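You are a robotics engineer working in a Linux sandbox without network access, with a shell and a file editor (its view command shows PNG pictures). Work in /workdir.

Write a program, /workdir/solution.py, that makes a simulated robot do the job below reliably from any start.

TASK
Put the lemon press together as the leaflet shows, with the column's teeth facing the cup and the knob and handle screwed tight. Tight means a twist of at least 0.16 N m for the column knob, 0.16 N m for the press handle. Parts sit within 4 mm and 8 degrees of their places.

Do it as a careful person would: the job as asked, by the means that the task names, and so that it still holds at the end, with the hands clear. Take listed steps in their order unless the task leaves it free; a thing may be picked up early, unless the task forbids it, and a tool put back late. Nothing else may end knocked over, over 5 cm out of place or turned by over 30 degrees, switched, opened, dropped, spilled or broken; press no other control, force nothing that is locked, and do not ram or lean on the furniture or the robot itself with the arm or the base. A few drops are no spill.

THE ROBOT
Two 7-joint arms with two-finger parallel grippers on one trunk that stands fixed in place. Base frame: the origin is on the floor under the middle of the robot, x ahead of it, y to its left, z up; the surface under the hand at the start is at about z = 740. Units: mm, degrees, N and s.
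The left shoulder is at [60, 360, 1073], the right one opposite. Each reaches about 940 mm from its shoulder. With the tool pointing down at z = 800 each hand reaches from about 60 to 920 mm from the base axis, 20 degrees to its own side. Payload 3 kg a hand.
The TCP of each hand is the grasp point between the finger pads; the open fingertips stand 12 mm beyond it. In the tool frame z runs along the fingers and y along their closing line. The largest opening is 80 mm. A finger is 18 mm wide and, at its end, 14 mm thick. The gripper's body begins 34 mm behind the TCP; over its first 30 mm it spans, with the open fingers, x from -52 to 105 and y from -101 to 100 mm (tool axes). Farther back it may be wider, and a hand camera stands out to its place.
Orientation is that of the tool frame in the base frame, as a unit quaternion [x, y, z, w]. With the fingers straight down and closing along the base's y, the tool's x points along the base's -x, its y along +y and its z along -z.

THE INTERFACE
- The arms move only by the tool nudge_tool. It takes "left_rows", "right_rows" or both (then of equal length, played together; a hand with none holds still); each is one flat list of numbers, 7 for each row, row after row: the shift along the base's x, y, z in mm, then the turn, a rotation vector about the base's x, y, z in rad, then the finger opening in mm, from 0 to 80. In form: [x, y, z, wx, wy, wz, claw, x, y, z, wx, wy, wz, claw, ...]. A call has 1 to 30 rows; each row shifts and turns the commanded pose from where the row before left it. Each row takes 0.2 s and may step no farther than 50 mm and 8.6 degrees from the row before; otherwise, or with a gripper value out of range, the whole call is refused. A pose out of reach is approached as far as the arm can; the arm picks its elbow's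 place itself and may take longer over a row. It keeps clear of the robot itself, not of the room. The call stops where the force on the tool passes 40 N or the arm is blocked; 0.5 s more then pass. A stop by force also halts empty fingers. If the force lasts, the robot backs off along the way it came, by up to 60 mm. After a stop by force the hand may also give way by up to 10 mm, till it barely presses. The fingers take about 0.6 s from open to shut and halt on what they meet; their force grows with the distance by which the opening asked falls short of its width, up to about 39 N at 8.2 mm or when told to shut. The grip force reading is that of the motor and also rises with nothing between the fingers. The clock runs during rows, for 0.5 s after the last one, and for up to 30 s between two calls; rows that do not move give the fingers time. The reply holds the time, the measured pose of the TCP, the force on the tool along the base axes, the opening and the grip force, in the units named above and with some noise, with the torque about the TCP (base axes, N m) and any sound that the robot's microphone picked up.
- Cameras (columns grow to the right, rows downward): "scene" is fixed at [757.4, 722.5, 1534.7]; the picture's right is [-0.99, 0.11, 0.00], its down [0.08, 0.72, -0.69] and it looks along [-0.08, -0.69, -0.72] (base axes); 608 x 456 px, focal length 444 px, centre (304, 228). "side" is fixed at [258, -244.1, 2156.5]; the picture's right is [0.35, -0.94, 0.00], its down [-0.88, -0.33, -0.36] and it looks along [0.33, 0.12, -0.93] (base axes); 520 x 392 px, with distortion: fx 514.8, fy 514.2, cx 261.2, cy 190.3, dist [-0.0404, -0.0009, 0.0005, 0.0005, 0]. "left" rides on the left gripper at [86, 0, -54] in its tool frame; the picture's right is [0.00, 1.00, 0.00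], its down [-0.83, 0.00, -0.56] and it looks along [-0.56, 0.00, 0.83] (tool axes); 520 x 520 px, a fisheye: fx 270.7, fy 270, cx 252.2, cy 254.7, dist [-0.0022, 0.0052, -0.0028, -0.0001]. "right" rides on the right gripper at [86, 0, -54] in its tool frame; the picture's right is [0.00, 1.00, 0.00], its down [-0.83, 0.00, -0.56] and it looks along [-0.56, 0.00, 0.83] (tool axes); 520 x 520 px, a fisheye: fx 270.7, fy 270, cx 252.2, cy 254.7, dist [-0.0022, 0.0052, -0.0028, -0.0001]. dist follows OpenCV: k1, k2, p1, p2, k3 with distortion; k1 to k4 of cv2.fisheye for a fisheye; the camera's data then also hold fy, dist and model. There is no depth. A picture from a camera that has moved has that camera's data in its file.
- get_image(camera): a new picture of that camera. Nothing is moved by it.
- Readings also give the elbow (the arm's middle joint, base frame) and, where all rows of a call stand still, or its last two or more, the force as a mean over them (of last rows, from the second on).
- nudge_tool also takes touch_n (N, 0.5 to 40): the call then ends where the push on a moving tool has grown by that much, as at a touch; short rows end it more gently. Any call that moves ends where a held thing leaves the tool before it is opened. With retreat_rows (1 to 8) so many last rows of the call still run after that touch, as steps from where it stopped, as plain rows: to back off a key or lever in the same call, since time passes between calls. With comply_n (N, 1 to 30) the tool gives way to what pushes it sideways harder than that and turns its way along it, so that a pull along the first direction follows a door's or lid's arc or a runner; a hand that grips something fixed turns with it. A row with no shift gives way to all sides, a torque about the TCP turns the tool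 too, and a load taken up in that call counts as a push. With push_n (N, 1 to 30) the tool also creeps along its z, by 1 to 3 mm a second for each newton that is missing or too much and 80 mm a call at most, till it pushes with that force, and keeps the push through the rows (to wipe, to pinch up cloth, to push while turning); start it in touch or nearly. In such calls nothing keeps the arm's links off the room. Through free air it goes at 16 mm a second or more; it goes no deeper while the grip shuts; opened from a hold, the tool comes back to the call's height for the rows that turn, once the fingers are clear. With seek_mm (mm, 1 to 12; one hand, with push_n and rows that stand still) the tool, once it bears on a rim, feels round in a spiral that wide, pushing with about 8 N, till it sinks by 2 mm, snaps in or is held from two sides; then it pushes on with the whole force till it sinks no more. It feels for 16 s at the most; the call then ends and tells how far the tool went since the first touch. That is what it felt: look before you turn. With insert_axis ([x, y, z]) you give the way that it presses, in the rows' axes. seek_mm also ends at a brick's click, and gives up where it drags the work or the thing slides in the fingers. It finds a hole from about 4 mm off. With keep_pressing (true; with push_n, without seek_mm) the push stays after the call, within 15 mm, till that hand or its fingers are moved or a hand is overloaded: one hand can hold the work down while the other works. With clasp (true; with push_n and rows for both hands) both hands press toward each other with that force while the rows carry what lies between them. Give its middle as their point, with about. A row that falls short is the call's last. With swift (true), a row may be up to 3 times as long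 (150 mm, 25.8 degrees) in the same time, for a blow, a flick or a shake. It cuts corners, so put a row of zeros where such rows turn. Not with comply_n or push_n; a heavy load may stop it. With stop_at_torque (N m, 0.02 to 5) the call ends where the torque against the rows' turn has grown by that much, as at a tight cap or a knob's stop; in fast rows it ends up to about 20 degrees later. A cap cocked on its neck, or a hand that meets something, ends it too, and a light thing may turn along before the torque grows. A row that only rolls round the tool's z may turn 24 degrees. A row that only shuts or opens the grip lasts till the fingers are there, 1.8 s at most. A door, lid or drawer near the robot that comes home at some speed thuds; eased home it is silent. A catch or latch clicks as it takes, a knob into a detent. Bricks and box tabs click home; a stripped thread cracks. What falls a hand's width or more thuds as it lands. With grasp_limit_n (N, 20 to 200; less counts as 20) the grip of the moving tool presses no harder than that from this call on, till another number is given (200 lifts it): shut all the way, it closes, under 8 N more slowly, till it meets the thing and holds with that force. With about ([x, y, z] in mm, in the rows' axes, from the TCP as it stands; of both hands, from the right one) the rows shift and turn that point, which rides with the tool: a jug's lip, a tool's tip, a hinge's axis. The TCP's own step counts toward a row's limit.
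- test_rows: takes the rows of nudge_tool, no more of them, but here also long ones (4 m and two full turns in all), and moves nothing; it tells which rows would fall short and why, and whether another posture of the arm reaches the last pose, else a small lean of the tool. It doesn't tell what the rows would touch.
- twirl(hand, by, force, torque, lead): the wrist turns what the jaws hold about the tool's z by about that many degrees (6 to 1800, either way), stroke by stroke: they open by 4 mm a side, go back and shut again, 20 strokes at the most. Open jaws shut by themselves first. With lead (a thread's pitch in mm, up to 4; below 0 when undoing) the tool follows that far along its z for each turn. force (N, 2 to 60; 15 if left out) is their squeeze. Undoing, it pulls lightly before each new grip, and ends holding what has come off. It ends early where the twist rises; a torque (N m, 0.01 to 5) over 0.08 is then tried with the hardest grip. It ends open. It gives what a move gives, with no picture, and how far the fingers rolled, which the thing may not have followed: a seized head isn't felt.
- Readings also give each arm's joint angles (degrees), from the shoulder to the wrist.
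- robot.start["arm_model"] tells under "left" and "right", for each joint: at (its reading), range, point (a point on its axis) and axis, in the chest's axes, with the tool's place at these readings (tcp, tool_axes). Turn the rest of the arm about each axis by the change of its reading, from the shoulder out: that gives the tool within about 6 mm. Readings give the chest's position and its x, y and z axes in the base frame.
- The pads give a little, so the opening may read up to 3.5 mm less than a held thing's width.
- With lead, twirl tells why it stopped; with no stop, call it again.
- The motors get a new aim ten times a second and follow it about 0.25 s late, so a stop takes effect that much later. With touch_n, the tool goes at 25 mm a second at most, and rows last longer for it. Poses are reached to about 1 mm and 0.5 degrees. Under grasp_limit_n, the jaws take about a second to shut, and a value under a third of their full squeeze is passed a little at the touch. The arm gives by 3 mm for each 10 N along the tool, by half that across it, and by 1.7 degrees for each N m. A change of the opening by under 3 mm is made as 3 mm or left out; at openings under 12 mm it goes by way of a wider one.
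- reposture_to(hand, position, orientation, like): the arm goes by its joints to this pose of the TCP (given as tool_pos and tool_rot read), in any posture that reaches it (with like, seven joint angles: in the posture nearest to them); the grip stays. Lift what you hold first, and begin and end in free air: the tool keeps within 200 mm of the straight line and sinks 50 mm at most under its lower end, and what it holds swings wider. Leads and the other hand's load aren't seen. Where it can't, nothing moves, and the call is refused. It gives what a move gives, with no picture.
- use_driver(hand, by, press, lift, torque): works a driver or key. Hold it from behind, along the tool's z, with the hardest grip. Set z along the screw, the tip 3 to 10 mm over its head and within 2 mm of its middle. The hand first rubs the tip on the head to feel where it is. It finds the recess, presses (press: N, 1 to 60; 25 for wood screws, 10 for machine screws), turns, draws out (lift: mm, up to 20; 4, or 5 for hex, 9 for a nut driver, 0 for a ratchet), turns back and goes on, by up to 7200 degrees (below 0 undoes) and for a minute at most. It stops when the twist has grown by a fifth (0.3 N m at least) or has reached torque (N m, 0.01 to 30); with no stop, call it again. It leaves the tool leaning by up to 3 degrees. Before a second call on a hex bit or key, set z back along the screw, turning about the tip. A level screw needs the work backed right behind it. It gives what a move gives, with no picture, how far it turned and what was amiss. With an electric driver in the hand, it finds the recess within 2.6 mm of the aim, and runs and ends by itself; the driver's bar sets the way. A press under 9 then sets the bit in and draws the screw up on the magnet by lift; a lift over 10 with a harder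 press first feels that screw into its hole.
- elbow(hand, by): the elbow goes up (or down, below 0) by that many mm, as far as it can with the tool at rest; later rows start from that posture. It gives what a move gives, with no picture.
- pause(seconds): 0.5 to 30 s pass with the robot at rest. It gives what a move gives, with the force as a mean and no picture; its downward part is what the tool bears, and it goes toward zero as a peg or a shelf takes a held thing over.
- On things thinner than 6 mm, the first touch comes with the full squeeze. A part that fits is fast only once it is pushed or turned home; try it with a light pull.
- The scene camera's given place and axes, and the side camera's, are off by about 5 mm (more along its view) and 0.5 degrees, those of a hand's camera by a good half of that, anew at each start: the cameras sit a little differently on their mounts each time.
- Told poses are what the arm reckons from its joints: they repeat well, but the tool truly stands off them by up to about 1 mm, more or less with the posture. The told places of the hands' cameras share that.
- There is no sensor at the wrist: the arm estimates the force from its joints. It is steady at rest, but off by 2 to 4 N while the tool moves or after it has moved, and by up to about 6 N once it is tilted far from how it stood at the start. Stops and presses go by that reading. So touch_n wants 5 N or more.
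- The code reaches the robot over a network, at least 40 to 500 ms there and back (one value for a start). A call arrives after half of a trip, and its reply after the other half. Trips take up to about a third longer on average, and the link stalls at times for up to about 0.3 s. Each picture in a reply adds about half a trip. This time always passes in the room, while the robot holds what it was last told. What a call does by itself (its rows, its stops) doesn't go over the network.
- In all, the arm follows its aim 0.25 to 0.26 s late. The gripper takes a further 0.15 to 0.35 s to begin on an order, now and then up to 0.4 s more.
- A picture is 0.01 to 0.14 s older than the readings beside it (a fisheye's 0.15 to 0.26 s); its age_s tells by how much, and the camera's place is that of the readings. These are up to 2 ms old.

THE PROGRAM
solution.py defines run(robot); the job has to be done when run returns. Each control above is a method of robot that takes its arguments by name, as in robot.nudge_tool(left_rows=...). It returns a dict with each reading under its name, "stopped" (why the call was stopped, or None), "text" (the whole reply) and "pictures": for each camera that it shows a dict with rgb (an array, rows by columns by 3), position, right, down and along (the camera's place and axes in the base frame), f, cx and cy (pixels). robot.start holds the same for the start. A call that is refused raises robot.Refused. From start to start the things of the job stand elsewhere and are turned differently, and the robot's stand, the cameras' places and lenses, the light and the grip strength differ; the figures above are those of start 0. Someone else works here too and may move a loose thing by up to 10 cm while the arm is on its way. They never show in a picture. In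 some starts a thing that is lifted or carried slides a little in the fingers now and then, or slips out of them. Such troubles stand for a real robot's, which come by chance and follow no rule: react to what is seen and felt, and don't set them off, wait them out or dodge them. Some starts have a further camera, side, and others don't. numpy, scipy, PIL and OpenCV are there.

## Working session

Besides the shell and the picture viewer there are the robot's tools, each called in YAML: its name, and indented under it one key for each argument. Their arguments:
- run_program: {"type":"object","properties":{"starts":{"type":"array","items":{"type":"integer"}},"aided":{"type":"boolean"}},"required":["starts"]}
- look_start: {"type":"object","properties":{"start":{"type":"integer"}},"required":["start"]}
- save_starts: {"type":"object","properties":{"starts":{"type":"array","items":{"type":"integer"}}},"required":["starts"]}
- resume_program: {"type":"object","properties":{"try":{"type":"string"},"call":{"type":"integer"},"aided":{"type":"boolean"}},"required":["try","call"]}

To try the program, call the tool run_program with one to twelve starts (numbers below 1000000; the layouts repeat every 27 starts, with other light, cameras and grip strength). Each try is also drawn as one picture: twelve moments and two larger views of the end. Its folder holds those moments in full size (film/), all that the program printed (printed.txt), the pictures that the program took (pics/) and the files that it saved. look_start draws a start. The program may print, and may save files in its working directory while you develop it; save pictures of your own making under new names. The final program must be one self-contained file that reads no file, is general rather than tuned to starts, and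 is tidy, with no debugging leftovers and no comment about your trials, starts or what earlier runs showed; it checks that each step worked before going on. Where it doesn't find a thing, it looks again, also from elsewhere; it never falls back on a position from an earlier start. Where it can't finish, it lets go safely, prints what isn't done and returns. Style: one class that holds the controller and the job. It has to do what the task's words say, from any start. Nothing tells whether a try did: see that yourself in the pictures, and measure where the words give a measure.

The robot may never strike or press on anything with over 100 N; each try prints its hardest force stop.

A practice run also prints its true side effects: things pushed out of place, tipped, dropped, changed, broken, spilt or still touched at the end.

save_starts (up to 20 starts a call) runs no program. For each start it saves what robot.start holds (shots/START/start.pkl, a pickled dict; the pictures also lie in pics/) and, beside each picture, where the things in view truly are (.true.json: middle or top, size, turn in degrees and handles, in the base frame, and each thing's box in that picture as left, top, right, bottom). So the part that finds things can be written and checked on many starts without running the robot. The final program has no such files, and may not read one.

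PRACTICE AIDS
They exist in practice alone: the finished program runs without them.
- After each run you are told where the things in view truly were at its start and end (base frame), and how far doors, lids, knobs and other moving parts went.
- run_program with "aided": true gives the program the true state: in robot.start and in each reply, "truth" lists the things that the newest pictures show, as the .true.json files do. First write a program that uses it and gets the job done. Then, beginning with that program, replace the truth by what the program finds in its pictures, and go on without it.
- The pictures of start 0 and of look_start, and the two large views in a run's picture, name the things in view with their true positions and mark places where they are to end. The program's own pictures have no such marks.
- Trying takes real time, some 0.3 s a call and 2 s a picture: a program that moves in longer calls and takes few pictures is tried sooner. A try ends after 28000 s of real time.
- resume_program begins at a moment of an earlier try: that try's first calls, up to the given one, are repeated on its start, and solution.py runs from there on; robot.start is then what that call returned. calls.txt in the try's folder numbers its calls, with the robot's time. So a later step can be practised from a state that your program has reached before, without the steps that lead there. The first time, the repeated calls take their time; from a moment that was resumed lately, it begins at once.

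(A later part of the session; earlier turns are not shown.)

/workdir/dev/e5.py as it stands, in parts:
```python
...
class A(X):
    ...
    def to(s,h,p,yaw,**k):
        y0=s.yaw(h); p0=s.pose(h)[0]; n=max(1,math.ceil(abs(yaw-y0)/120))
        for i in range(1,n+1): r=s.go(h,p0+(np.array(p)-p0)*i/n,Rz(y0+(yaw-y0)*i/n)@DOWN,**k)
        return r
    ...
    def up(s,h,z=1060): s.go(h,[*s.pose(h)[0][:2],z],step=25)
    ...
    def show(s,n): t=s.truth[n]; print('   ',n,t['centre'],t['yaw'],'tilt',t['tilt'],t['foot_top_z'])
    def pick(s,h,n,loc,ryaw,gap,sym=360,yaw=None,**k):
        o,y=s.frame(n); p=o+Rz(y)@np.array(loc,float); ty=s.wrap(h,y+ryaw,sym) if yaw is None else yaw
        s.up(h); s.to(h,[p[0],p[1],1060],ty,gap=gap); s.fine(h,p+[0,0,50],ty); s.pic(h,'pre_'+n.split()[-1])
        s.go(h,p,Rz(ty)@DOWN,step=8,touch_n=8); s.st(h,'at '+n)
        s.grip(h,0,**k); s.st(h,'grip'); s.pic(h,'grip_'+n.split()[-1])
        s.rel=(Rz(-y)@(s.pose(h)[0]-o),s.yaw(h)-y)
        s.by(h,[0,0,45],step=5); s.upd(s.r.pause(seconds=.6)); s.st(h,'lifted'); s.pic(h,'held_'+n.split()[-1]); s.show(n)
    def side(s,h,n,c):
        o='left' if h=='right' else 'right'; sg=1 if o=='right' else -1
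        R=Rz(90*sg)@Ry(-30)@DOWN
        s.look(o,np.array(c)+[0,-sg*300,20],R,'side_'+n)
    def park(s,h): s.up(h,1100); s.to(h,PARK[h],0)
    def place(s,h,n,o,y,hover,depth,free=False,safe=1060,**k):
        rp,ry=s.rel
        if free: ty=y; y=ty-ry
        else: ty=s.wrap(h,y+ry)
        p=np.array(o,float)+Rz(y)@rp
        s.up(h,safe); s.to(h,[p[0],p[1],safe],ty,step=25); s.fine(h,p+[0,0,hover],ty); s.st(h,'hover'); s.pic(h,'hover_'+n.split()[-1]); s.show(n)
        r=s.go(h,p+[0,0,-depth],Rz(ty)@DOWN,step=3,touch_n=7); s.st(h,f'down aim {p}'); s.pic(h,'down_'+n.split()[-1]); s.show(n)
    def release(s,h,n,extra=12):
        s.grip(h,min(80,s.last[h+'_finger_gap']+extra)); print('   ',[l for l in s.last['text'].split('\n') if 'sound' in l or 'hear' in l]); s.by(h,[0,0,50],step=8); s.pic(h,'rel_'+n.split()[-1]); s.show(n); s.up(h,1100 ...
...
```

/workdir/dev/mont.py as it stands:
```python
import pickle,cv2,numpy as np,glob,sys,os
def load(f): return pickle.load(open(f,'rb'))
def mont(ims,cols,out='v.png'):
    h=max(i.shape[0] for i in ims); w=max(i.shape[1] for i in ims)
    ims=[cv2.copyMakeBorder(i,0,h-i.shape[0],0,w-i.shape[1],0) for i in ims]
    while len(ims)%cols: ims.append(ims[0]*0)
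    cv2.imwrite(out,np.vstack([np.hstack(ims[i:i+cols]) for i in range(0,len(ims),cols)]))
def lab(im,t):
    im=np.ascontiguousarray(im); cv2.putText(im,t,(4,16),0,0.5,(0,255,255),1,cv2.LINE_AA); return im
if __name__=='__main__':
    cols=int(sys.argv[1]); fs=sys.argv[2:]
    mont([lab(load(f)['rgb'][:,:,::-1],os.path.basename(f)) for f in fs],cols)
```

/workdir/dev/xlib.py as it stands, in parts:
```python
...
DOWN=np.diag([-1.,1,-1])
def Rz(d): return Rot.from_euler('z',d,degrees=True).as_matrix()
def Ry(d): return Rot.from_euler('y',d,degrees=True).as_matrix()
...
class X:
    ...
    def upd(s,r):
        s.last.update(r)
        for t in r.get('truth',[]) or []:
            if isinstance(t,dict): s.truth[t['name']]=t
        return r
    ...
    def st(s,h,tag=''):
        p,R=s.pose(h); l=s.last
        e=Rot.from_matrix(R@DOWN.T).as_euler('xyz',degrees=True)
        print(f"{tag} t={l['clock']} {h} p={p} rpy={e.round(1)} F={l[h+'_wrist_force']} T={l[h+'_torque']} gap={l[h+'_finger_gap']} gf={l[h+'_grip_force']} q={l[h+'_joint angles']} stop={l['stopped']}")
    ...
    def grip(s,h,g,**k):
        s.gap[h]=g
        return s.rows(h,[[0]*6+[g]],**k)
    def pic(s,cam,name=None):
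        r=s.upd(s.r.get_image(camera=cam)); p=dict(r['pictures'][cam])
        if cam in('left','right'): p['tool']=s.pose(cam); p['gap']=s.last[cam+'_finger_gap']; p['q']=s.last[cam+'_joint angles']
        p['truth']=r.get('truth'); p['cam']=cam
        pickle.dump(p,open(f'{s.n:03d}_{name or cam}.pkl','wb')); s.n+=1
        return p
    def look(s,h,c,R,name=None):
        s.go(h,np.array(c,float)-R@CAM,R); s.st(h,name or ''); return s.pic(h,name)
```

View /workdir/v.png

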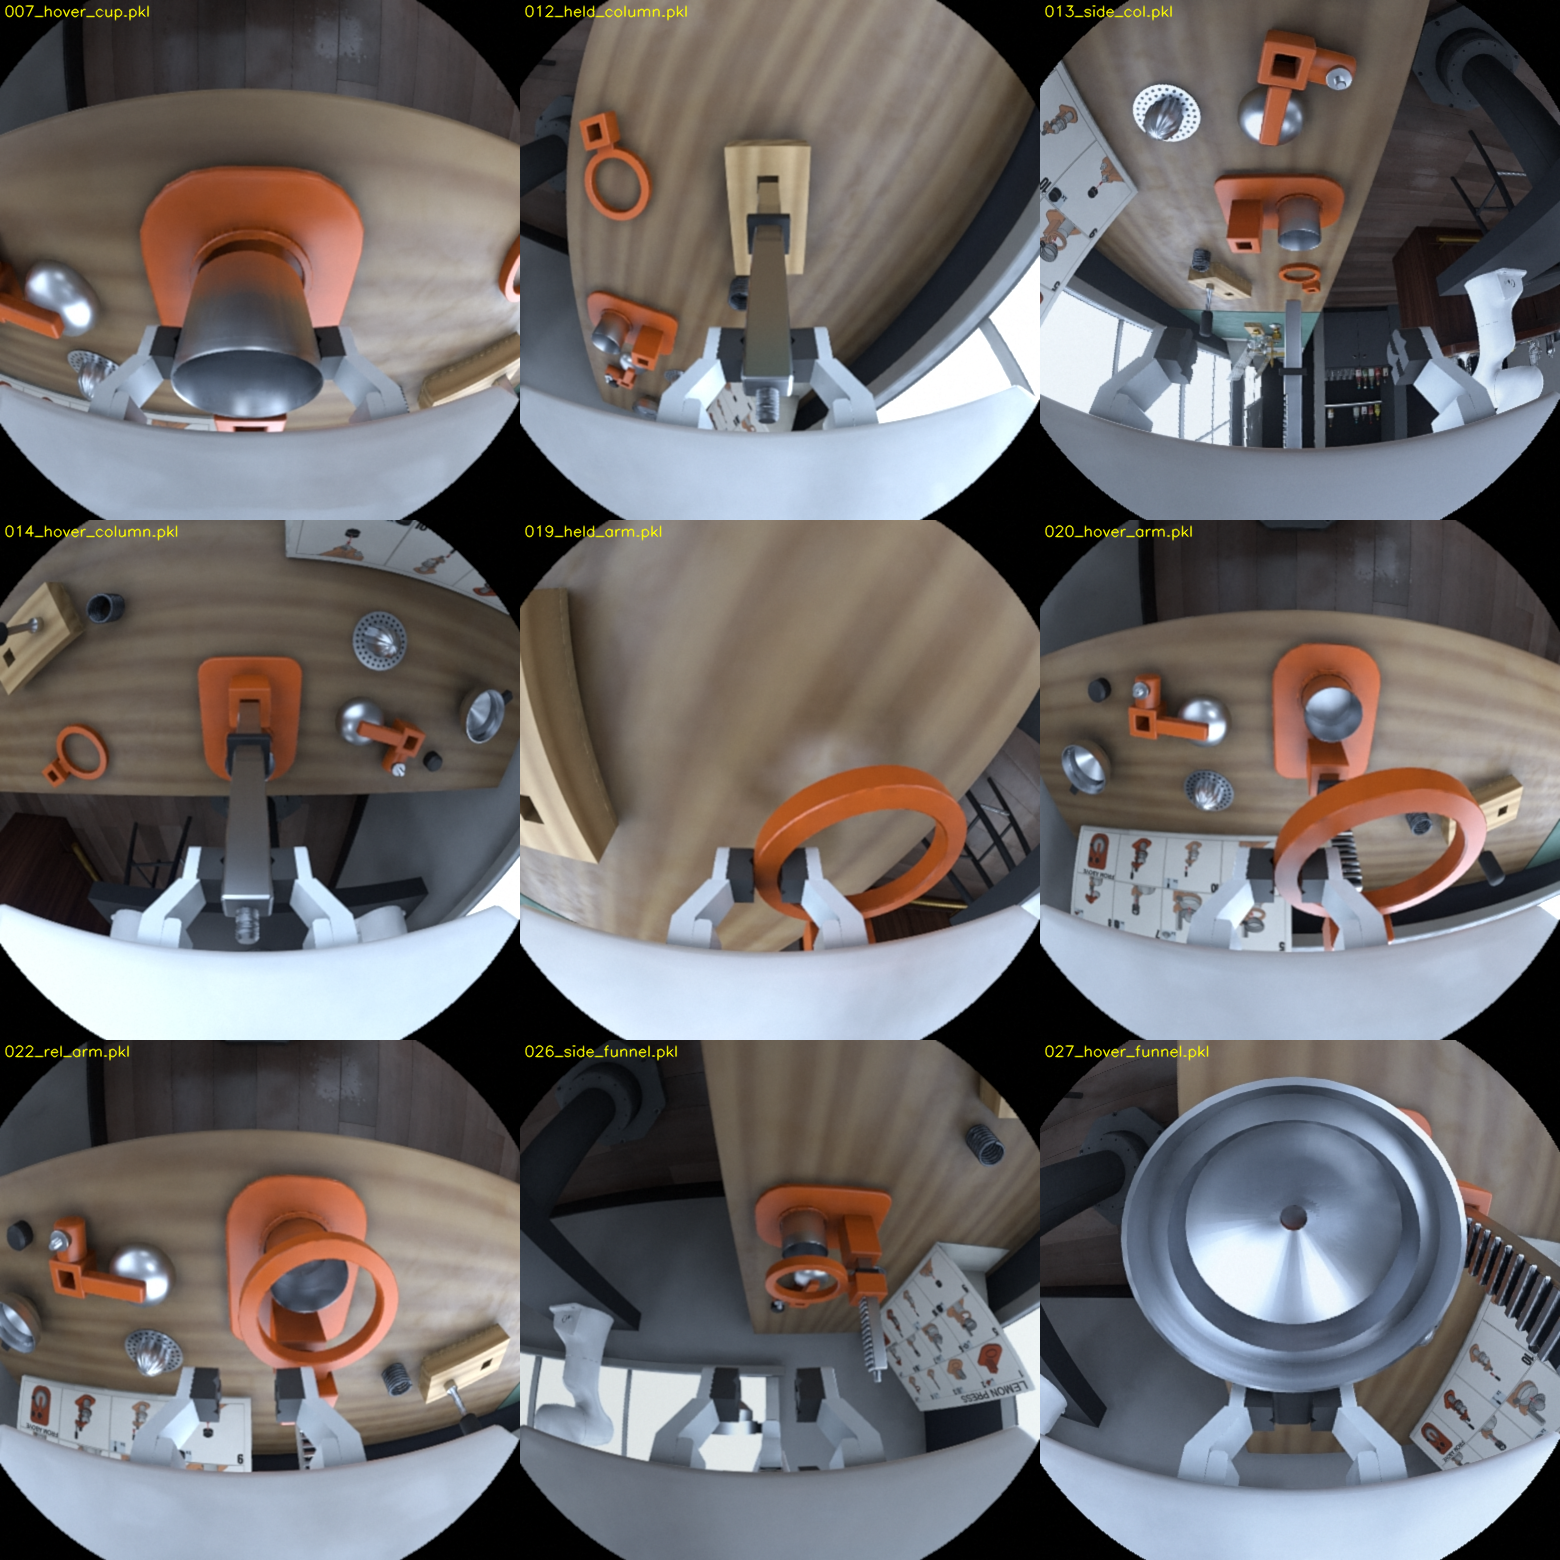

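```bash
cd /workdir; sed '/^def run/,$d' dev/e5.py > dev/alib.py; cat > dev/e6.py <<'E'
def snd(x): print('   ',[l for l in x.last['text'].split('\n') if not l.startswith(('left_','right_','chest','clock'))])
def run(robot):
    x=A(robot); T=x.truth
    x.park('right'); x.grip('left',80); x.grip('right',80); x.pic('right'); x.pic('left'); x.pic('scene')
    o,y=np.array([710,20,740.]),-90; Rf=Rz(y)
    n='strainer cone'; x.pick('right',n,(0,0,16),0,60,yaw=0)
    x.place('right',n,o+Rf@[0,-70,105],0,30,15,free=True); x.release('right',n,8); x.park('right')
    n='return spring'; x.pick('left',n,(0,0,34),0,55,yaw=0)
    x.place('left',n,o+Rf@[0,0,121+34],0,65,0,free=True); x.release('left',n,8); x.park('left')
    n='press head'; x.pick('right',n,(0,-30,37),90,35)
    x.up('right',1000); x.to('right',[600,-60,1040],0); x.grip('left',80);x.side('right','head',[600,-90,950]);x.to('right',[600,-60,1040],90); x.pic('left','side_head'); x.park('left')
    x.place('right',n,o+Rf@[0,0,157],y,65,10); x.release('right',n,8)
    n='column knob'; x.pick('right',n,(0,0,15),0,50,yaw=0)
    x.up('right',1000); x.to('right',[600,-60,1040],0); x.side('right','knob',[600,-90,950]); x.park('left')
    x.place('right',n,o+Rf@[0,0,212],0,12,12,free=True)
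    x.side('right','knob_on',[710,20,950]); x.park('left')
    for by in (90,360,720):
        x.upd(robot.twirl(hand='right',by=by,force=20,torque=0.22,lead=1.25)); snd(x); x.st('right','twirl'); x.pic('right','twirl'); x.show(n)
    x.release('right',n,8); x.park('right')
    n='press handle'; x.pick('left',n,(0,0,100),0,45,yaw=0)
    x.up('left',1060); x.to('left',[600,60,1100],0); x.side('left','handle',[600,90,950]); x.park('right')
    x.place('left',n,o+Rf@[40,0,202],0,15,12,free=True,safe=1090)
    x.grip('left',45); x.upd(robot.pause(seconds=2)); x.pic('left','free'); x.show(n)
    for by in (90,360,720):
        x.upd(robot.twirl(hand='left',by=by,force=20,torque=0.22,lead=1.25)); snd(x); x.st('left','twirl'); x.pic('left','twirl'); x.show(n)
    x.release('left',n,8); x.park('left')
E
cat dev/xlib.py dev/alib.py dev/e6.py > solution.py
```

```text
(no output)
```

resume_program:
  try: "008_start3"
  call: 134
  aided: true

```text
start 3: the program ran to its end; ended at 485 s after 174 calls; force stops 5, the hardest at 43 N; side effects: press funnel was dropped, not set down; press lever was dropped, not set down; press cone was dropped, not set down; picture: runs/009_start3/film.png
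truly, at the start (base frame, mm): press foot middle [709.0, 59.0, 776.0], turned -106.0 degrees; juice cup middle [658.0, 459.0, 766.0], turned 132.0 degrees; toothed column middle [802.0, 340.0, 847.0], turned 22.0 degrees; ring arm middle [623.0, 293.0, 753.0], turned 25.0 degrees; juice funnel middle [719.0, -317.0, 764.0], turned -50.0 degrees; strainer cone middle [779.0, -137.0, 758.0], turned -138.0 degrees; return spring middle [826.0, 180.0, 758.0], turned -72.0 degrees; press head middle [656.0, -149.0, 763.0], turned 168.0 degrees; column knob middle [613.0, -265.0, 750.0], turned 5.0 degrees; press handle middle [830.0, 271.0, 833.0], turned -68.0 degrees; drying block middle [815.0, 308.0, 764.0], turned -68.0 degrees; press leaflet middle [966.0, -229.0, 873.0], turned -89.0 degrees
truly, at the end (base frame, mm): press foot middle [665.0, 20.0, 776.0], turned -90.0 degrees; juice cup middle [641.0, 20.0, 778.0], turned 133.0 degrees; toothed column middle [710.0, 20.0, 853.0], turned -90.0 degrees; ring arm middle [661.0, 20.0, 848.0], turned -90.0 degrees; juice funnel middle [722.0, 36.0, 918.0], turned 70.0 degrees; strainer cone middle [643.0, 18.0, 831.0], turned -8.0 degrees; return spring middle [826.0, 180.0, 758.0], turned -72.0 degrees; press head middle [656.0, -149.0, 763.0], turned 168.0 degrees; column knob middle [619.0, -267.0, 750.0], turned 2.0 degrees; press handle middle [856.0, -115.0, 753.0], turned -5.0 degrees; drying block middle [815.0, 308.0, 764.0], turned -68.0 degrees
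=None
grip t=438.3 left p=[829.8 270.9 875.9] rpy=[-0.3 -0.1  0.2] F=[0.0, 0.3, 1.2] T=[-0.03, -0.06, 0.16] gap=24.8 gf=38.6 q=[6.9, 55.5, -0.7, 61.6, 0.9, 62.8, 6.3] stop=None
lifted t=442.2 left p=[829.7 271.4 920.3] rpy=[-0.3 -0.1  0.2] F=[-0.8, 1.2, -0.9] T=[-0.17, -0.03, 0.0] gap=24.8 gf=38.9 q=[6.9, 52.3, -0.7, 60.7, 0.9, 66.9, 6.3] stop=None
    press handle [829.0, 271.0, 878.0] -67.0 tilt 0 [821.0, 936.0]
side_handle t=449.7 right p=[ 600.  -108.2  966.9] rpy=[  0. -30.  90.] F=[0.1, 0.0, -0.8] T=[-0.1, -0.25, 0.05] gap=8.0 gf=0.1 q=[27.9, 12.8, -8.4, 121.4, 45.2, 44.5, -102.7] stop=None
hover t=460.7 left p=[ 709.8  -20.1 1056.5] rpy=[-0.1 -0.1  0.1] F=[-1.4, 0.0, -0.4] T=[0.07, -0.15, 0.14] gap=24.8 gf=39.5 q=[26.8, 41.8, 5.9, 59.0, -4.0, 79.2, 32.1] stop=None
    press handle [710.0, -20.0, 1014.0] -67.0 tilt 0 [957.0, 1072.0]
down aim [ 709.79960101  -20.09919801 1041.9       ] t=463.4 left p=[ 710.   -20.6 1030.1] rpy=[-0.1 -0.1  0.1] F=[-1.1, 0.2, 0.1] T=[0.03, -0.17, 0.01] gap=24.8 gf=38.9 q=[26.7, 42.0, 5.9, 62.6, -4.0, 75.5, 32.2] stop=None
    press handle [710.0, -21.0, 988.0] -67.0 tilt 0 [930.0, 1045.0]
    press handle [856.0, -115.0, 753.0] -5.0 tilt 90 [738.0, 768.0]
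    ['stops so far: 5, the hardest at 43 N', 'fingers rolled: 0.0', 'strokes: 0', 'stopped: the jaws are shut, and hold nothing']
twirl t=471.6 left p=[ 710.   -20.6 1029.9] rpy=[-0.1 -0.1  0.1] F=[-1.0, 0.4, 0.8] T=[0.08, -0.17, 0.0] gap=0.0 gf=22.8 q=[26.7, 42.0, 5.9, 62.6, -4.0, 75.4, 32.2] stop=the jaws are shut, and hold nothing
    press handle [856.0, -115.0, 753.0] -5.0 tilt 90 [738.0, 768.0]
    ['stops so far: 5, the hardest at 43 N', 'fingers rolled: 0.0', 'strokes: 0', 'stopped: the jaws are shut, and hold nothing']
twirl t=474.0 left p=[ 710.   -20.6 1029.9] rpy=[-0.1 -0.1  0.1] F=[-0.9, 0.4, 0.8] T=[0.08, -0.18, 0.02] gap=0.0 gf=22.6 q=[26.7, 42.0, 5.9, 62.6, -4.0, 75.4, 32.2] stop=the jaws are shut, and hold nothing
    press handle [856.0, -115.0, 753.0] -5.0 tilt 90 [738.0, 768.0]
    ['stops so far: 5, the hardest at 43 N', 'fingers rolled: 0.0', 'strokes: 0', 'stopped: the jaws are shut, and hold nothing']
twirl t=476.4 left p=[ 710.   -20.6 1029.9] rpy=[-0.1 -0.1  0.1] F=[-1.0, 0.4, 0.7] T=[0.07, -0.17, 0.01] gap=0.0 gf=22.5 q=[26.7, 42.0, 5.9, 62.6, -4.0, 75.4, 32.2] stop=the jaws are shut, and hold nothing
    press handle [856.0, -115.0, 753.0] -5.0 tilt 90 [738.0, 768.0]
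    []
    press handle [856.0, -115.0, 753.0] -5.0 tilt 90 [738.0, 768.0]
```

```bash
cd /workdir; cat runs/009*/printed.txt | sed 's/q=\[.*\] stop/stop/' | cut -c1-330; ls runs/009* | tr '\n' ' '
```

```text
at strainer cone t=233.8 right p=[ 778.6 -136.2  755.3] rpy=[-0.3  0.2 -0.3] F=[-0.5, -0.1, 1.2] T=[-0.02, -0.14, 0.14] gap=59.8 gf=0.1 stop=None
grip t=235.6 right p=[ 778.5 -136.2  755. ] rpy=[-0.5  0.2 -0.3] F=[-0.8, -0.2, 1.1] T=[-0.03, -0.18, 0.13] gap=38.1 gf=39.4 stop=None
lifted t=239.6 right p=[ 779.2 -136.4  800.8] rpy=[-0.5  0.2 -0.3] F=[-0.5, 2.4, 0.7] T=[-0.38, -0.23, 0.04] gap=38.1 gf=38.6 stop=None
    strainer cone [780.0, -138.0, 804.0] -138.0 tilt 0 [786.0, 822.0]
hover t=249.3 right p=[639.8  21.3 889.9] rpy=[-0.2 -0.1  0.2] F=[-1.2, 0.7, -0.8] T=[-0.25, -0.26, -0.03] gap=38.1 gf=38.7 stop=None
    strainer cone [640.0, 21.0, 893.0] -137.0 tilt 0 [874.0, 911.0]
down aim [639.49519635  20.79697759 860.        ] t=252.4 right p=[640.1  21.2 864.1] rpy=[-0.3 -0.1  0.1] F=[-0.1, 0.1, 0.7] T=[-0.16, -0.03, 0.17] gap=38.1 gf=39.7 stop=stopped in row 11 (right hand): the force on the tool changed by as much as was asked; the commanded pose now lies on the row's line, as far along as the tool 
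    strainer cone [640.0, 20.0, 867.0] -137.0 tilt 2 [847.0, 887.0]
    []
    strainer cone [640.0, 21.0, 915.0] -137.0 tilt 2 [895.0, 935.0]
at return spring t=272.7 left p=[832.6 181.5 848.9] rpy=[ 5.3 -1.7 -0.2] F=[-0.1, 1.4, 0.7] T=[-0.1, -0.04, -0.06] gap=54.9 gf=0.1 stop=stopped in row 2 (left hand): the force on the tool passed its limit at 43 N (the readings are from after the stop); the commanded pose is now the measured one
grip t=274.3 left p=[832.  178.1 849.9] rpy=[ 4.4 -1.7 -0.3] F=[0.1, -1.6, 2.7] T=[0.43, 0.02, 0.02] gap=0.0 gf=28.7 stop=None
lifted t=278.2 left p=[832.7 178.1 893.9] rpy=[ 4.  -1.7 -0.3] F=[0.5, -1.0, 0.2] T=[0.17, 0.02, 0.06] gap=0.0 gf=28.7 stop=None
    return spring [826.0, 180.0, 758.0] -72.0 tilt 0 [740.0, 776.0]
hover t=286.2 left p=[ 715.8   17.6 1069.9] rpy=[0.3 0.2 0.1] F=[0.4, 0.6, 0.5] T=[0.1, 0.05, 0.05] gap=0.0 gf=29.0 stop=None
    return spring [826.0, 180.0, 758.0] -72.0 tilt 0 [740.0, 776.0]
down aim [ 716.00968667   18.13086487 1004.9       ] t=291.5 left p=[ 715.8   17.3 1003.9] rpy=[-0.1 -0.  -0.3] F=[0.3, 1.2, 0.7] T=[0.01, 0.11, 0.0] gap=0.0 gf=28.5 stop=None
    return spring [826.0, 180.0, 758.0] -72.0 tilt 0 [740.0, 776.0]
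    []
    return spring [826.0, 180.0, 758.0] -72.0 tilt 0 [740.0, 776.0]
at press head t=310.7 right p=[ 663.8 -164.3  803.8] rpy=[   0.     0.  -102.2] F=[0.5, 0.4, 1.6] T=[-0.17, -0.24, 0.08] gap=34.6 gf=36.5 stop=stopped in row 5 (right hand): the force on the tool changed by as much as was asked; the commanded pose now lies on the row's line, as far along as the tool got
grip t=311.5 right p=[ 663.8 -164.3  803.8] rpy=[   0.    -0.2 -102.2] F=[0.5, 0.4, 1.6] T=[-0.16, -0.23, 0.08] gap=34.6 gf=36.7 stop=None
lifted t=315.4 right p=[ 663.7 -164.9  847.8] rpy=[  -0.4    0.3 -102.2] F=[0.7, -1.3, 0.9] T=[-0.09, -0.12, 0.0] gap=34.6 gf=36.3 stop=None
    press head [656.0, -149.0, 763.0] 168.0 tilt 0 [740.0, 787.0]
side_head t=325.5 left p=[600.1 108.7 965.7] rpy=[ -0.1 -29.9 -90. ] F=[-0.7, -0.7, -0.3] T=[0.06, -0.15, 0.11] gap=79.8 gf=0.0 stop=None
hover t=342.4 right p=[ 679.3   19.8 1026.8] rpy=[ 0.2 -0.1 -0. ] F=[0.5, -0.1, -0.2] T=[-0.13, -0.09, 0.03] gap=33.2 gf=30.9 stop=None
    press head [656.0, -149.0, 763.0] 168.0 tilt 0 [740.0, 787.0]
down aim [679.8439471   20.31060016 960.8       ] t=347.6 right p=[678.6  20.7 960.7] rpy=[-0.5 -0.1 -0.5] F=[0.7, 0.5, 1.2] T=[0.0, -0.21, 0.16] gap=4.2 gf=0.1 stop=stopped in row 23 (right hand): the held thing left the tool; the commanded pose is now the measured one
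    press head [656.0, -149.0, 763.0] 168.0 tilt 0 [740.0, 787.0]
    []
    press head [656.0, -149.0, 763.0] 168.0 tilt 0 [740.0, 787.0]
at column knob t=361.0 right p=[ 619.7 -266.5  786.6] rpy=[-0.  -0.3  0.1] F=[0.2, -0.1, 2.8] T=[-0.19, -0.17, 0.13] gap=50.0 gf=0.3 stop=stopped in row 5 (right hand): the force on the tool passed its limit at 40 N (the readings are from after the stop); the commanded pose is now the measured one
grip t=362.2 right p=[ 622.9 -265.6  795.9] rpy=[ 0.1 -1.3  0.1] F=[-1.1, -0.2, 22.7] T=[-0.06, -0.37, 0.06] gap=26.9 gf=38.9 stop=None
lifted t=366.1 right p=[ 620.7 -266.6  831.5] rpy=[ 0.1 -0.6  0.1] F=[-0.1, -0.2, -0.2] T=[-0.14, -0.08, -0.02] gap=26.9 gf=39.1 stop=None
    column knob [619.0, -267.0, 750.0] 2.0 tilt 0 [740.0, 760.0]
side_knob t=373.4 left p=[601.  108.2 966.5] rpy=[ -0.1 -30.1 -90. ] F=[-1.1, 1.0, -1.5] T=[-0.21, -0.13, -0.09] gap=79.8 gf=0.1 stop=None
hover t=382.6 right p=[ 714.2   21.4 1020.2] rpy=[-0.1 -0.3 -0.1] F=[-1.1, 1.0, 0.5] T=[-0.27, -0.33, 0.12] gap=26.9 gf=38.9 stop=None
    column knob [619.0, -267.0, 750.0] 2.0 tilt 0 [740.0, 760.0]
down aim [ 713.9027619    21.39228214 1007.9       ] t=385.2 right p=[714.2  21.3 995.5] rpy=[ 0.2  0.1 -0.1] F=[-0.4, 1.8, 0.4] T=[-0.29, -0.19, -0.01] gap=26.9 gf=38.8 stop=None
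    column knob [619.0, -267.0, 750.0] 2.0 tilt 0 [740.0, 760.0]
side_knob_on t=388.5 left p=[710.9 219.7 966.5] rpy=[  0.1 -29.9 -90. ] F=[0.3, 0.2, -0.9] T=[-0.02, -0.02, -0.01] gap=79.8 gf=0.0 stop=None
    ['stops so far: 5, the hardest at 43 N', 'fingers rolled: 60.0', 'strokes: 1', 'stopped: the grip shut on nothing']
twirl t=414.1 right p=[713.9  21.3 992.6] rpy=[-0.1  0.5 -0.1] F=[0.5, 0.6, 2.1] T=[-0.27, -0.18, -0.03] gap=0.0 gf=30.1 stop=the grip shut on nothing
    column knob [619.0, -267.0, 750.0] 2.0 tilt 0 [740.0, 760.0]
    ['stops so far: 5, the hardest at 43 N', 'fingers rolled: 0.0', 'strokes: 0', 'stopped: the jaws are shut, and hold nothing']
twirl t=416.5 right p=[713.9  21.3 992.6] rpy=[-0.1  0.5 -0. ] F=[0.5, 0.7, 2.0] T=[-0.28, -0.17, -0.02] gap=0.0 gf=30.4 stop=the jaws are shut, and hold nothing
    column knob [619.0, -267.0, 750.0] 2.0 tilt 0 [740.0, 760.0]
    ['stops so far: 5, the hardest at 43 N', 'fingers rolled: 0.0', 'strokes: 0', 'stopped: the jaws are shut, and hold nothing']
twirl t=418.9 right p=[713.9  21.3 992.5] rpy=[-0.1  0.5 -0.1] F=[0.5, 0.7, 2.1] T=[-0.29, -0.17, -0.02] gap=0.0 gf=30.2 stop=the jaws are shut, and hold nothing
    column knob [619.0, -267.0, 750.0] 2.0 tilt 0 [740.0, 760.0]
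    []
    column knob [619.0, -267.0, 750.0] 2.0 tilt 0 [740.0, 760.0]
at press handle t=436.5 left p=[829.8 270.9 875.8] rpy=[-0.3 -0.1  0.2] F=[-0.1, 0.3, 1.4] T=[-0.04, -0.06, 0.16] gap=44.8 gf=0.0 stop=None
grip t=438.3 left p=[829.8 270.9 875.9] rpy=[-0.3 -0.1  0.2] F=[0.0, 0.3, 1.2] T=[-0.03, -0.06, 0.16] gap=24.8 gf=38.6 stop=None
lifted t=442.2 left p=[829.7 271.4 920.3] rpy=[-0.3 -0.1  0.2] F=[-0.8, 1.2, -0.9] T=[-0.17, -0.03, 0.0] gap=24.8 gf=38.9 stop=None
    press handle [829.0, 271.0, 878.0] -67.0 tilt 0 [821.0, 936.0]
side_handle t=449.7 right p=[ 600.  -108.2  966.9] rpy=[  0. -30.  90.] F=[0.1, 0.0, -0.8] T=[-0.1, -0.25, 0.05] gap=8.0 gf=0.1 stop=None
hover t=460.7 left p=[ 709.8  -20.1 1056.5] rpy=[-0.1 -0.1  0.1] F=[-1.4, 0.0, -0.4] T=[0.07, -0.15, 0.14] gap=24.8 gf=39.5 stop=None
    press handle [710.0, -20.0, 1014.0] -67.0 tilt 0 [957.0, 1072.0]
down aim [ 709.79960101  -20.09919801 1041.9       ] t=463.4 left p=[ 710.   -20.6 1030.1] rpy=[-0.1 -0.1  0.1] F=[-1.1, 0.2, 0.1] T=[0.03, -0.17, 0.01] gap=24.8 gf=38.9 stop=None
    press handle [710.0, -21.0, 988.0] -67.0 tilt 0 [930.0, 1045.0]
    press handle [856.0, -115.0, 753.0] -5.0 tilt 90 [738.0, 768.0]
    ['stops so far: 5, the hardest at 43 N', 'fingers rolled: 0.0', 'strokes: 0', 'stopped: the jaws are shut, and hold nothing']
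twirl t=471.6 left p=[ 710.   -20.6 1029.9] rpy=[-0.1 -0.1  0.1] F=[-1.0, 0.4, 0.8] T=[0.08, -0.17, 0.0] gap=0.0 gf=22.8 stop=the jaws are shut, and hold nothing
    press handle [856.0, -115.0, 753.0] -5.0 tilt 90 [738.0, 768.0]
    ['stops so far: 5, the hardest at 43 N', 'fingers rolled: 0.0', 'strokes: 0', 'stopped: the jaws are shut, and hold nothing']
twirl t=474.0 left p=[ 710.   -20.6 1029.9] rpy=[-0.1 -0.1  0.1] F=[-0.9, 0.4, 0.8] T=[0.08, -0.18, 0.02] gap=0.0 gf=22.6 stop=the jaws are shut, and hold nothing
    press handle [856.0, -115.0, 753.0] -5.0 tilt 90 [738.0, 768.0]
    ['stops so far: 5, the hardest at 43 N', 'fingers rolled: 0.0', 'strokes: 0', 'stopped: the jaws are shut, and hold nothing']
twirl t=476.4 left p=[ 710.   -20.6 1029.9] rpy=[-0.1 -0.1  0.1] F=[-1.0, 0.4, 0.7] T=[0.07, -0.17, 0.01] gap=0.0 gf=22.5 stop=the jaws are shut, and hold nothing
    press handle [856.0, -115.0, 753.0] -5.0 tilt 90 [738.0, 768.0]
    []
    press handle [856.0, -115.0, 753.0] -5.0 tilt 90 [738.0, 768.0]
000_right.pkl 001_left.pkl 002_scene.pkl 003_pre_cone.pkl 004_grip_cone.pkl 005_held_cone.pkl 006_hover_cone.pkl 007_down_cone.pkl 008_rel_cone.pkl 009_pre_spring.pkl 010_grip_spring.pkl 011_held_spring.pkl 012_hover_spring.pkl 013_down_spring.pkl 014_rel_spring.pkl 015_pre_head.pkl 016_grip_head.pkl 017_held_head.pkl 018_side_head.pkl 019_side_head.pkl 020_hover_head.pkl 021_down_head.pkl 022_rel_head.pkl 023_pre_knob.pkl 024_grip_knob.pkl 025_held_knob.pkl 026_side_knob.pkl 027_hover_knob.pkl 028_down_knob.pkl 029_side_knob_on.pkl 030_twirl.pkl 031_twirl.pkl 032_twirl.pkl 033_rel_knob.pkl 034_pre_handle.pkl 035_grip_handle.pkl 036_held_handle.pkl 037_side_handle.pkl 038_hover_handle.pkl 039_down_handle.pkl 040_free.pkl 041_twirl.pkl 042_twirl.pkl 043_twirl.pkl 044_rel_handle.pkl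 calls.txt film film.png pics printed.txt solution.py 
```

```bash
cd /workdir; python3 dev/mont.py 3 runs/009*/0{04,07,08,09,18,37}*.pkl
```

```text
(no output)
```

View /workdir/v.png

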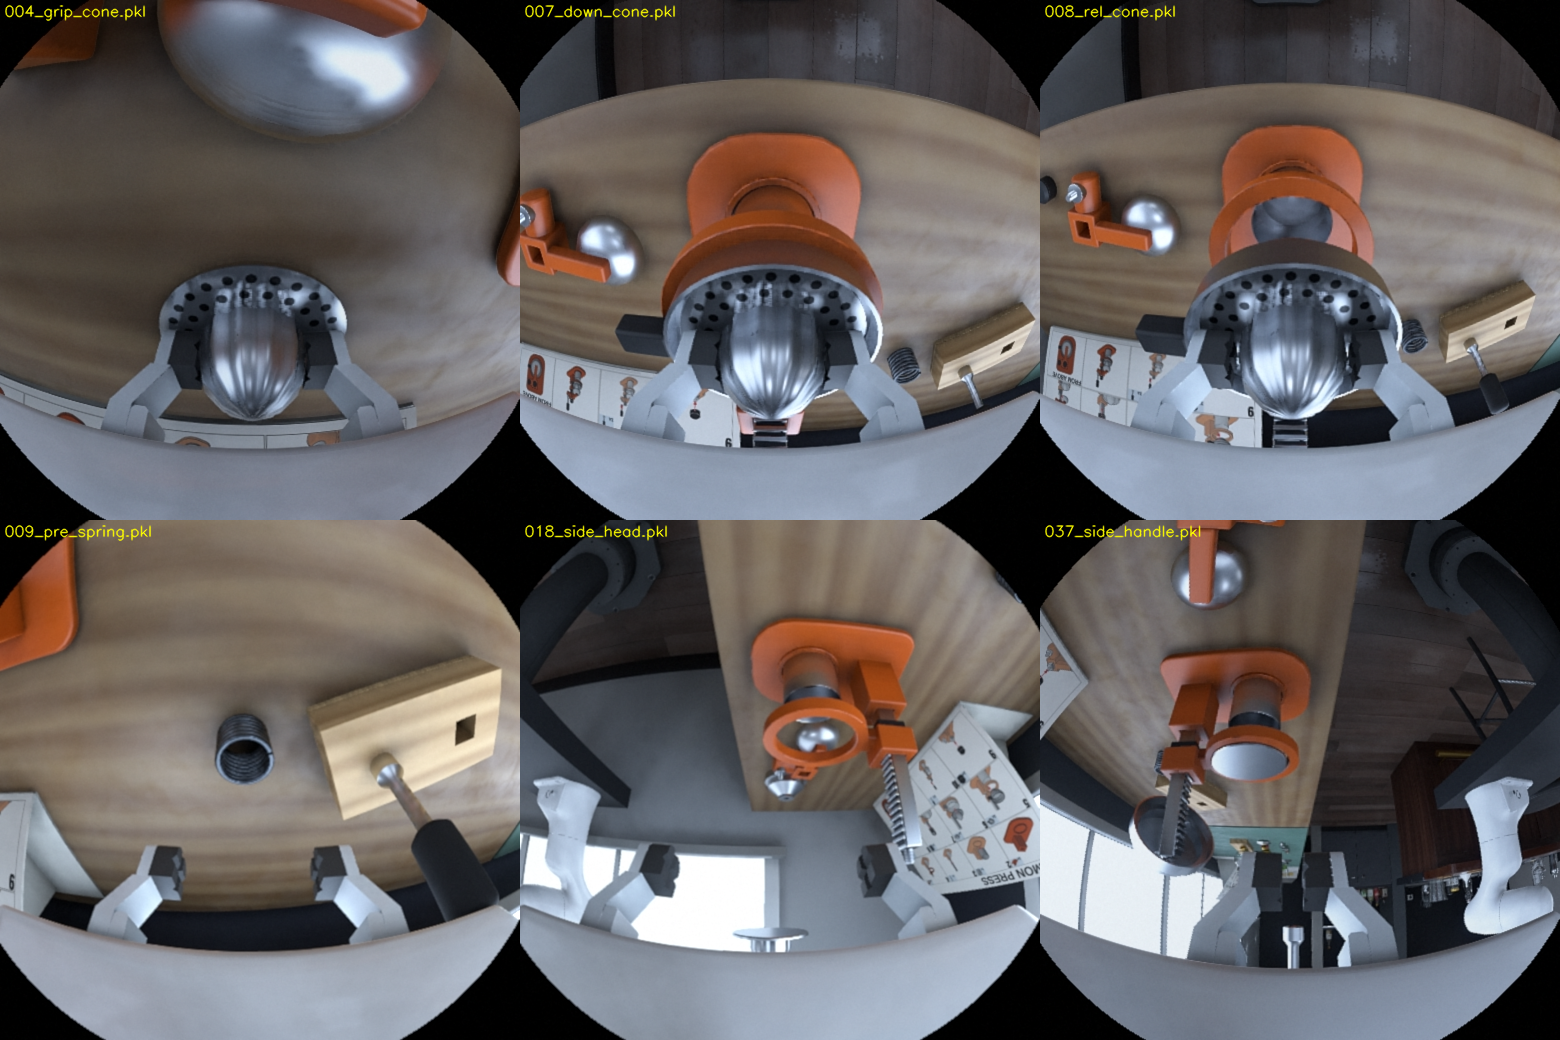

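```bash
cd /workdir; cat > dev/e6.py <<'E'
def snd(x): print('   ',[l for l in x.last['text'].split('\n') if not l.startswith(('left_','right_','chest','clock'))])
def side(x,o,c,name,d=260,tilt=40):
    sg=1 if o=='right' else -1
    x.grip(o,80); x.look(o,np.array(c)+[0,-sg*d,0],Rz(90*sg)@Ry(-tilt)@DOWN,'side_'+name)
def run(robot):
    x=A(robot); T=x.truth
    x.park('right'); x.grip('left',80); x.grip('right',80); x.pic('right'); x.pic('left'); x.pic('scene')
    o,y=np.array([710,20,740.]),-90; Rf=Rz(y)
    n='strainer cone'; x.pick('right',n,(0,0,23),0,60,yaw=0)
    x.place('right',n,o+Rf@[0,-70,105],0,30,15,free=True); x.release('right',n,6); x.park('right')
    n='return spring'; x.pick('left',n,(0,0,36),0,55,yaw=-90)
    x.place('left',n,o+Rf@[0,0,121+27],0,75,0,free=True); x.release('left',n,8); x.park('left')
    n='press head'; x.pick('right',n,(0,-30,37),90,35)
    x.up('right',1040); x.to('right',[620,-60,1040],0); side(x,'left',[620,-60,990],'head');x.to('right',[620,-60,1040],90); x.pic('left','side_head'); x.park('left')
    x.place('right',n,o+Rf@[0,0,157],y,65,10); x.release('right',n,8)
    n='column knob'; x.pick('right',n,(0,0,15),0,50,yaw=0)
    x.up('right',1040); x.to('right',[620,-60,1060],0); side(x,'left',[620,-60,1000],'knob',200,56); x.park('left')
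    x.place('right',n,o+Rf@[0,0,212],0,12,12,free=True)
    side(x,'left',[710,20,950],'knob_on',280); x.park('left')
    for by in (90,360,720):
        x.upd(robot.twirl(hand='right',by=by,force=20,torque=0.22,lead=1.25)); snd(x); x.st('right','twirl'); x.pic('right','twirl'); x.show(n)
    x.release('right',n,8); x.park('right')
    n='press handle'; x.pick('left',n,(0,0,100),0,45,yaw=0)
    x.up('left',1060); x.to('left',[620,60,1100],0); side(x,'right',[620,60,970],'handle',200,56); x.park('right')
    x.place('left',n,o+Rf@[40,0,202],0,15,12,free=True,safe=1090)
    x.grip('left',33); x.upd(robot.pause(seconds=2)); x.pic('left','free'); x.show(n)
    for by in (90,360,720):
        x.upd(robot.twirl(hand='left',by=by,force=20,torque=0.22,lead=1.25)); snd(x); x.st('left','twirl'); x.pic('left','twirl'); x.show(n)
    x.release('left',n,8); x.park('left')
E
cat dev/xlib.py dev/alib.py dev/e6.py > solution.py
```

```text
(no output)
```

resume_program:
  try: "008_start3"
  call: 134
  aided: true

```text
start 3: the program ran to its end; ended at 570 s after 176 calls; force stops 1, the hardest at 48 N; side effects: none; picture: runs/010_start3/film.png
truly, at the start (base frame, mm): press foot middle [709.0, 59.0, 776.0], turned -106.0 degrees; juice cup middle [658.0, 459.0, 766.0], turned 132.0 degrees; toothed column middle [802.0, 340.0, 847.0], turned 22.0 degrees; ring arm middle [623.0, 293.0, 753.0], turned 25.0 degrees; juice funnel middle [719.0, -317.0, 764.0], turned -50.0 degrees; strainer cone middle [779.0, -137.0, 758.0], turned -138.0 degrees; return spring middle [826.0, 180.0, 758.0], turned -72.0 degrees; press head middle [656.0, -149.0, 763.0], turned 168.0 degrees; column knob middle [613.0, -265.0, 750.0], turned 5.0 degrees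; press handle middle [830.0, 271.0, 833.0], turned -68.0 degrees; drying block middle [815.0, 308.0, 764.0], turned -68.0 degrees; press leaflet middle [966.0, -229.0, 873.0], turned -89.0 degrees
truly, at the end (base frame, mm): press foot middle [665.0, 20.0, 776.0], turned -90.0 degrees; juice cup middle [641.0, 20.0, 778.0], turned 133.0 degrees; toothed column middle [710.0, 19.0, 853.0], turned -90.0 degrees; ring arm middle [661.0, 19.0, 847.0], turned -90.0 degrees; juice funnel middle [641.0, 9.0, 835.0], turned -90.0 degrees; strainer cone middle [639.0, 19.0, 866.0], turned -137.0 degrees; return spring middle [826.0, 180.0, 758.0], turned -72.0 degrees; press head middle [667.0, 10.0, 890.0], turned -90.0 degrees; column knob middle [709.0, 19.0, 956.0], turned -84.0 degrees; press handle middle [711.0, -24.0, 963.0], turned -157.0 degrees; drying block middle [815.0, 308.0, 764.0], turned -68.0 degrees
.13] gap=45.1 gf=0.2 q=[15.6, 56.7, -15.2, 61.0, 14.1, 64.0, 0.8] stop=None
grip t=515.9 left p=[829.9 270.7 876.6] rpy=[0. 0. 0.] F=[-0.9, -0.6, -0.4] T=[0.03, -0.12, 0.1] gap=24.8 gf=39.1 q=[15.6, 56.6, -15.2, 61.1, 14.1, 64.0, 0.8] stop=None
lifted t=519.8 left p=[829.5 271.1 921. ] rpy=[0. 0. 0.] F=[0.3, 0.6, -1.5] T=[0.04, 0.03, -0.05] gap=24.8 gf=39.2 q=[15.6, 53.5, -15.4, 60.0, 13.3, 68.1, 1.2] stop=None
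    press handle [830.0, 271.0, 878.0] -68.0 tilt 0 [821.0, 936.0]
side_handle t=528.6 right p=[ 620.4  -47.3 1011.4] rpy=[ -0.1 -56.   90.5] F=[-1.4, -0.1, -1.0] T=[-0.12, -0.22, 0.22] gap=80.1 gf=0.0 q=[36.6, 17.4, -19.6, 114.2, 76.7, 60.1, -120.9] stop=None
hover t=539.5 left p=[ 710.4  -20.  1058. ] rpy=[-0.  -0.1  0.1] F=[-0.6, 0.6, -0.8] T=[0.09, -0.07, 0.04] gap=24.8 gf=39.4 q=[37.1, 42.4, -11.6, 58.5, 7.9, 79.8, 27.2] stop=None
    press handle [710.0, -20.0, 1015.0] -67.0 tilt 0 [957.0, 1073.0]
down aim [ 709.9  -20.3 1042.6] t=542.3 left p=[ 709.   -20.1 1030.6] rpy=[-0.  -0.1  0.1] F=[-2.3, 0.8, -1.0] T=[-0.13, -0.25, 0.04] gap=24.8 gf=39.2 q=[37.4, 42.1, -11.4, 62.9, 7.8, 75.6, 27.0] stop=None
    press handle [709.0, -20.0, 988.0] -67.0 tilt 0 [930.0, 1045.0]
    press handle [709.0, -18.0, 969.0] -66.0 tilt 2 [911.0, 1027.0]
    ['stops so far: 1, the hardest at 48 N', 'fingers rolled: 90.0', 'strokes: 2']
twirl t=554.6 left p=[ 709.   -19.8 1030.1] rpy=[  0.2   0.3 -89.8] F=[-0.6, -1.0, 0.2] T=[0.25, -0.07, -0.05] gap=38.5 gf=0.0 q=[25.2, 42.0, 8.4, 62.7, -6.2, 75.7, -56.9] stop=None
    press handle [711.0, -24.0, 964.0] -157.0 tilt 2 [906.0, 1022.0]
    ['stops so far: 1, the hardest at 48 N', 'fingers rolled: 0.0', 'strokes: 0', 'stopped: the jaws are shut, and hold nothing']
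twirl t=558.5 left p=[ 710.1  -19.9 1033.3] rpy=[  0.2   0.2 -89.8] F=[-1.0, -0.2, 0.7] T=[0.12, -0.17, -0.04] gap=0.0 gf=29.9 q=[25.1, 42.2, 8.5, 62.0, -6.0, 76.2, -57.0] stop=the jaws are shut, and hold nothing
    press handle [711.0, -24.0, 963.0] -157.0 tilt 2 [905.0, 1021.0]
    ['stops so far: 1, the hardest at 48 N', 'fingers rolled: 0.0', 'strokes: 0', 'stopped: the jaws are shut, and hold nothing']
twirl t=560.8 left p=[ 710.1  -19.9 1033.3] rpy=[  0.2   0.2 -89.8] F=[-1.1, -0.1, 0.6] T=[0.13, -0.17, -0.03] gap=0.0 gf=30.5 q=[25.2, 42.2, 8.5, 62.0, -6.0, 76.2, -57.0] stop=the jaws are shut, and hold nothing
    press handle [711.0, -24.0, 963.0] -157.0 tilt 2 [905.0, 1021.0]
    []
    press handle [711.0, -24.0, 963.0] -157.0 tilt 2 [905.0, 1021.0]
```

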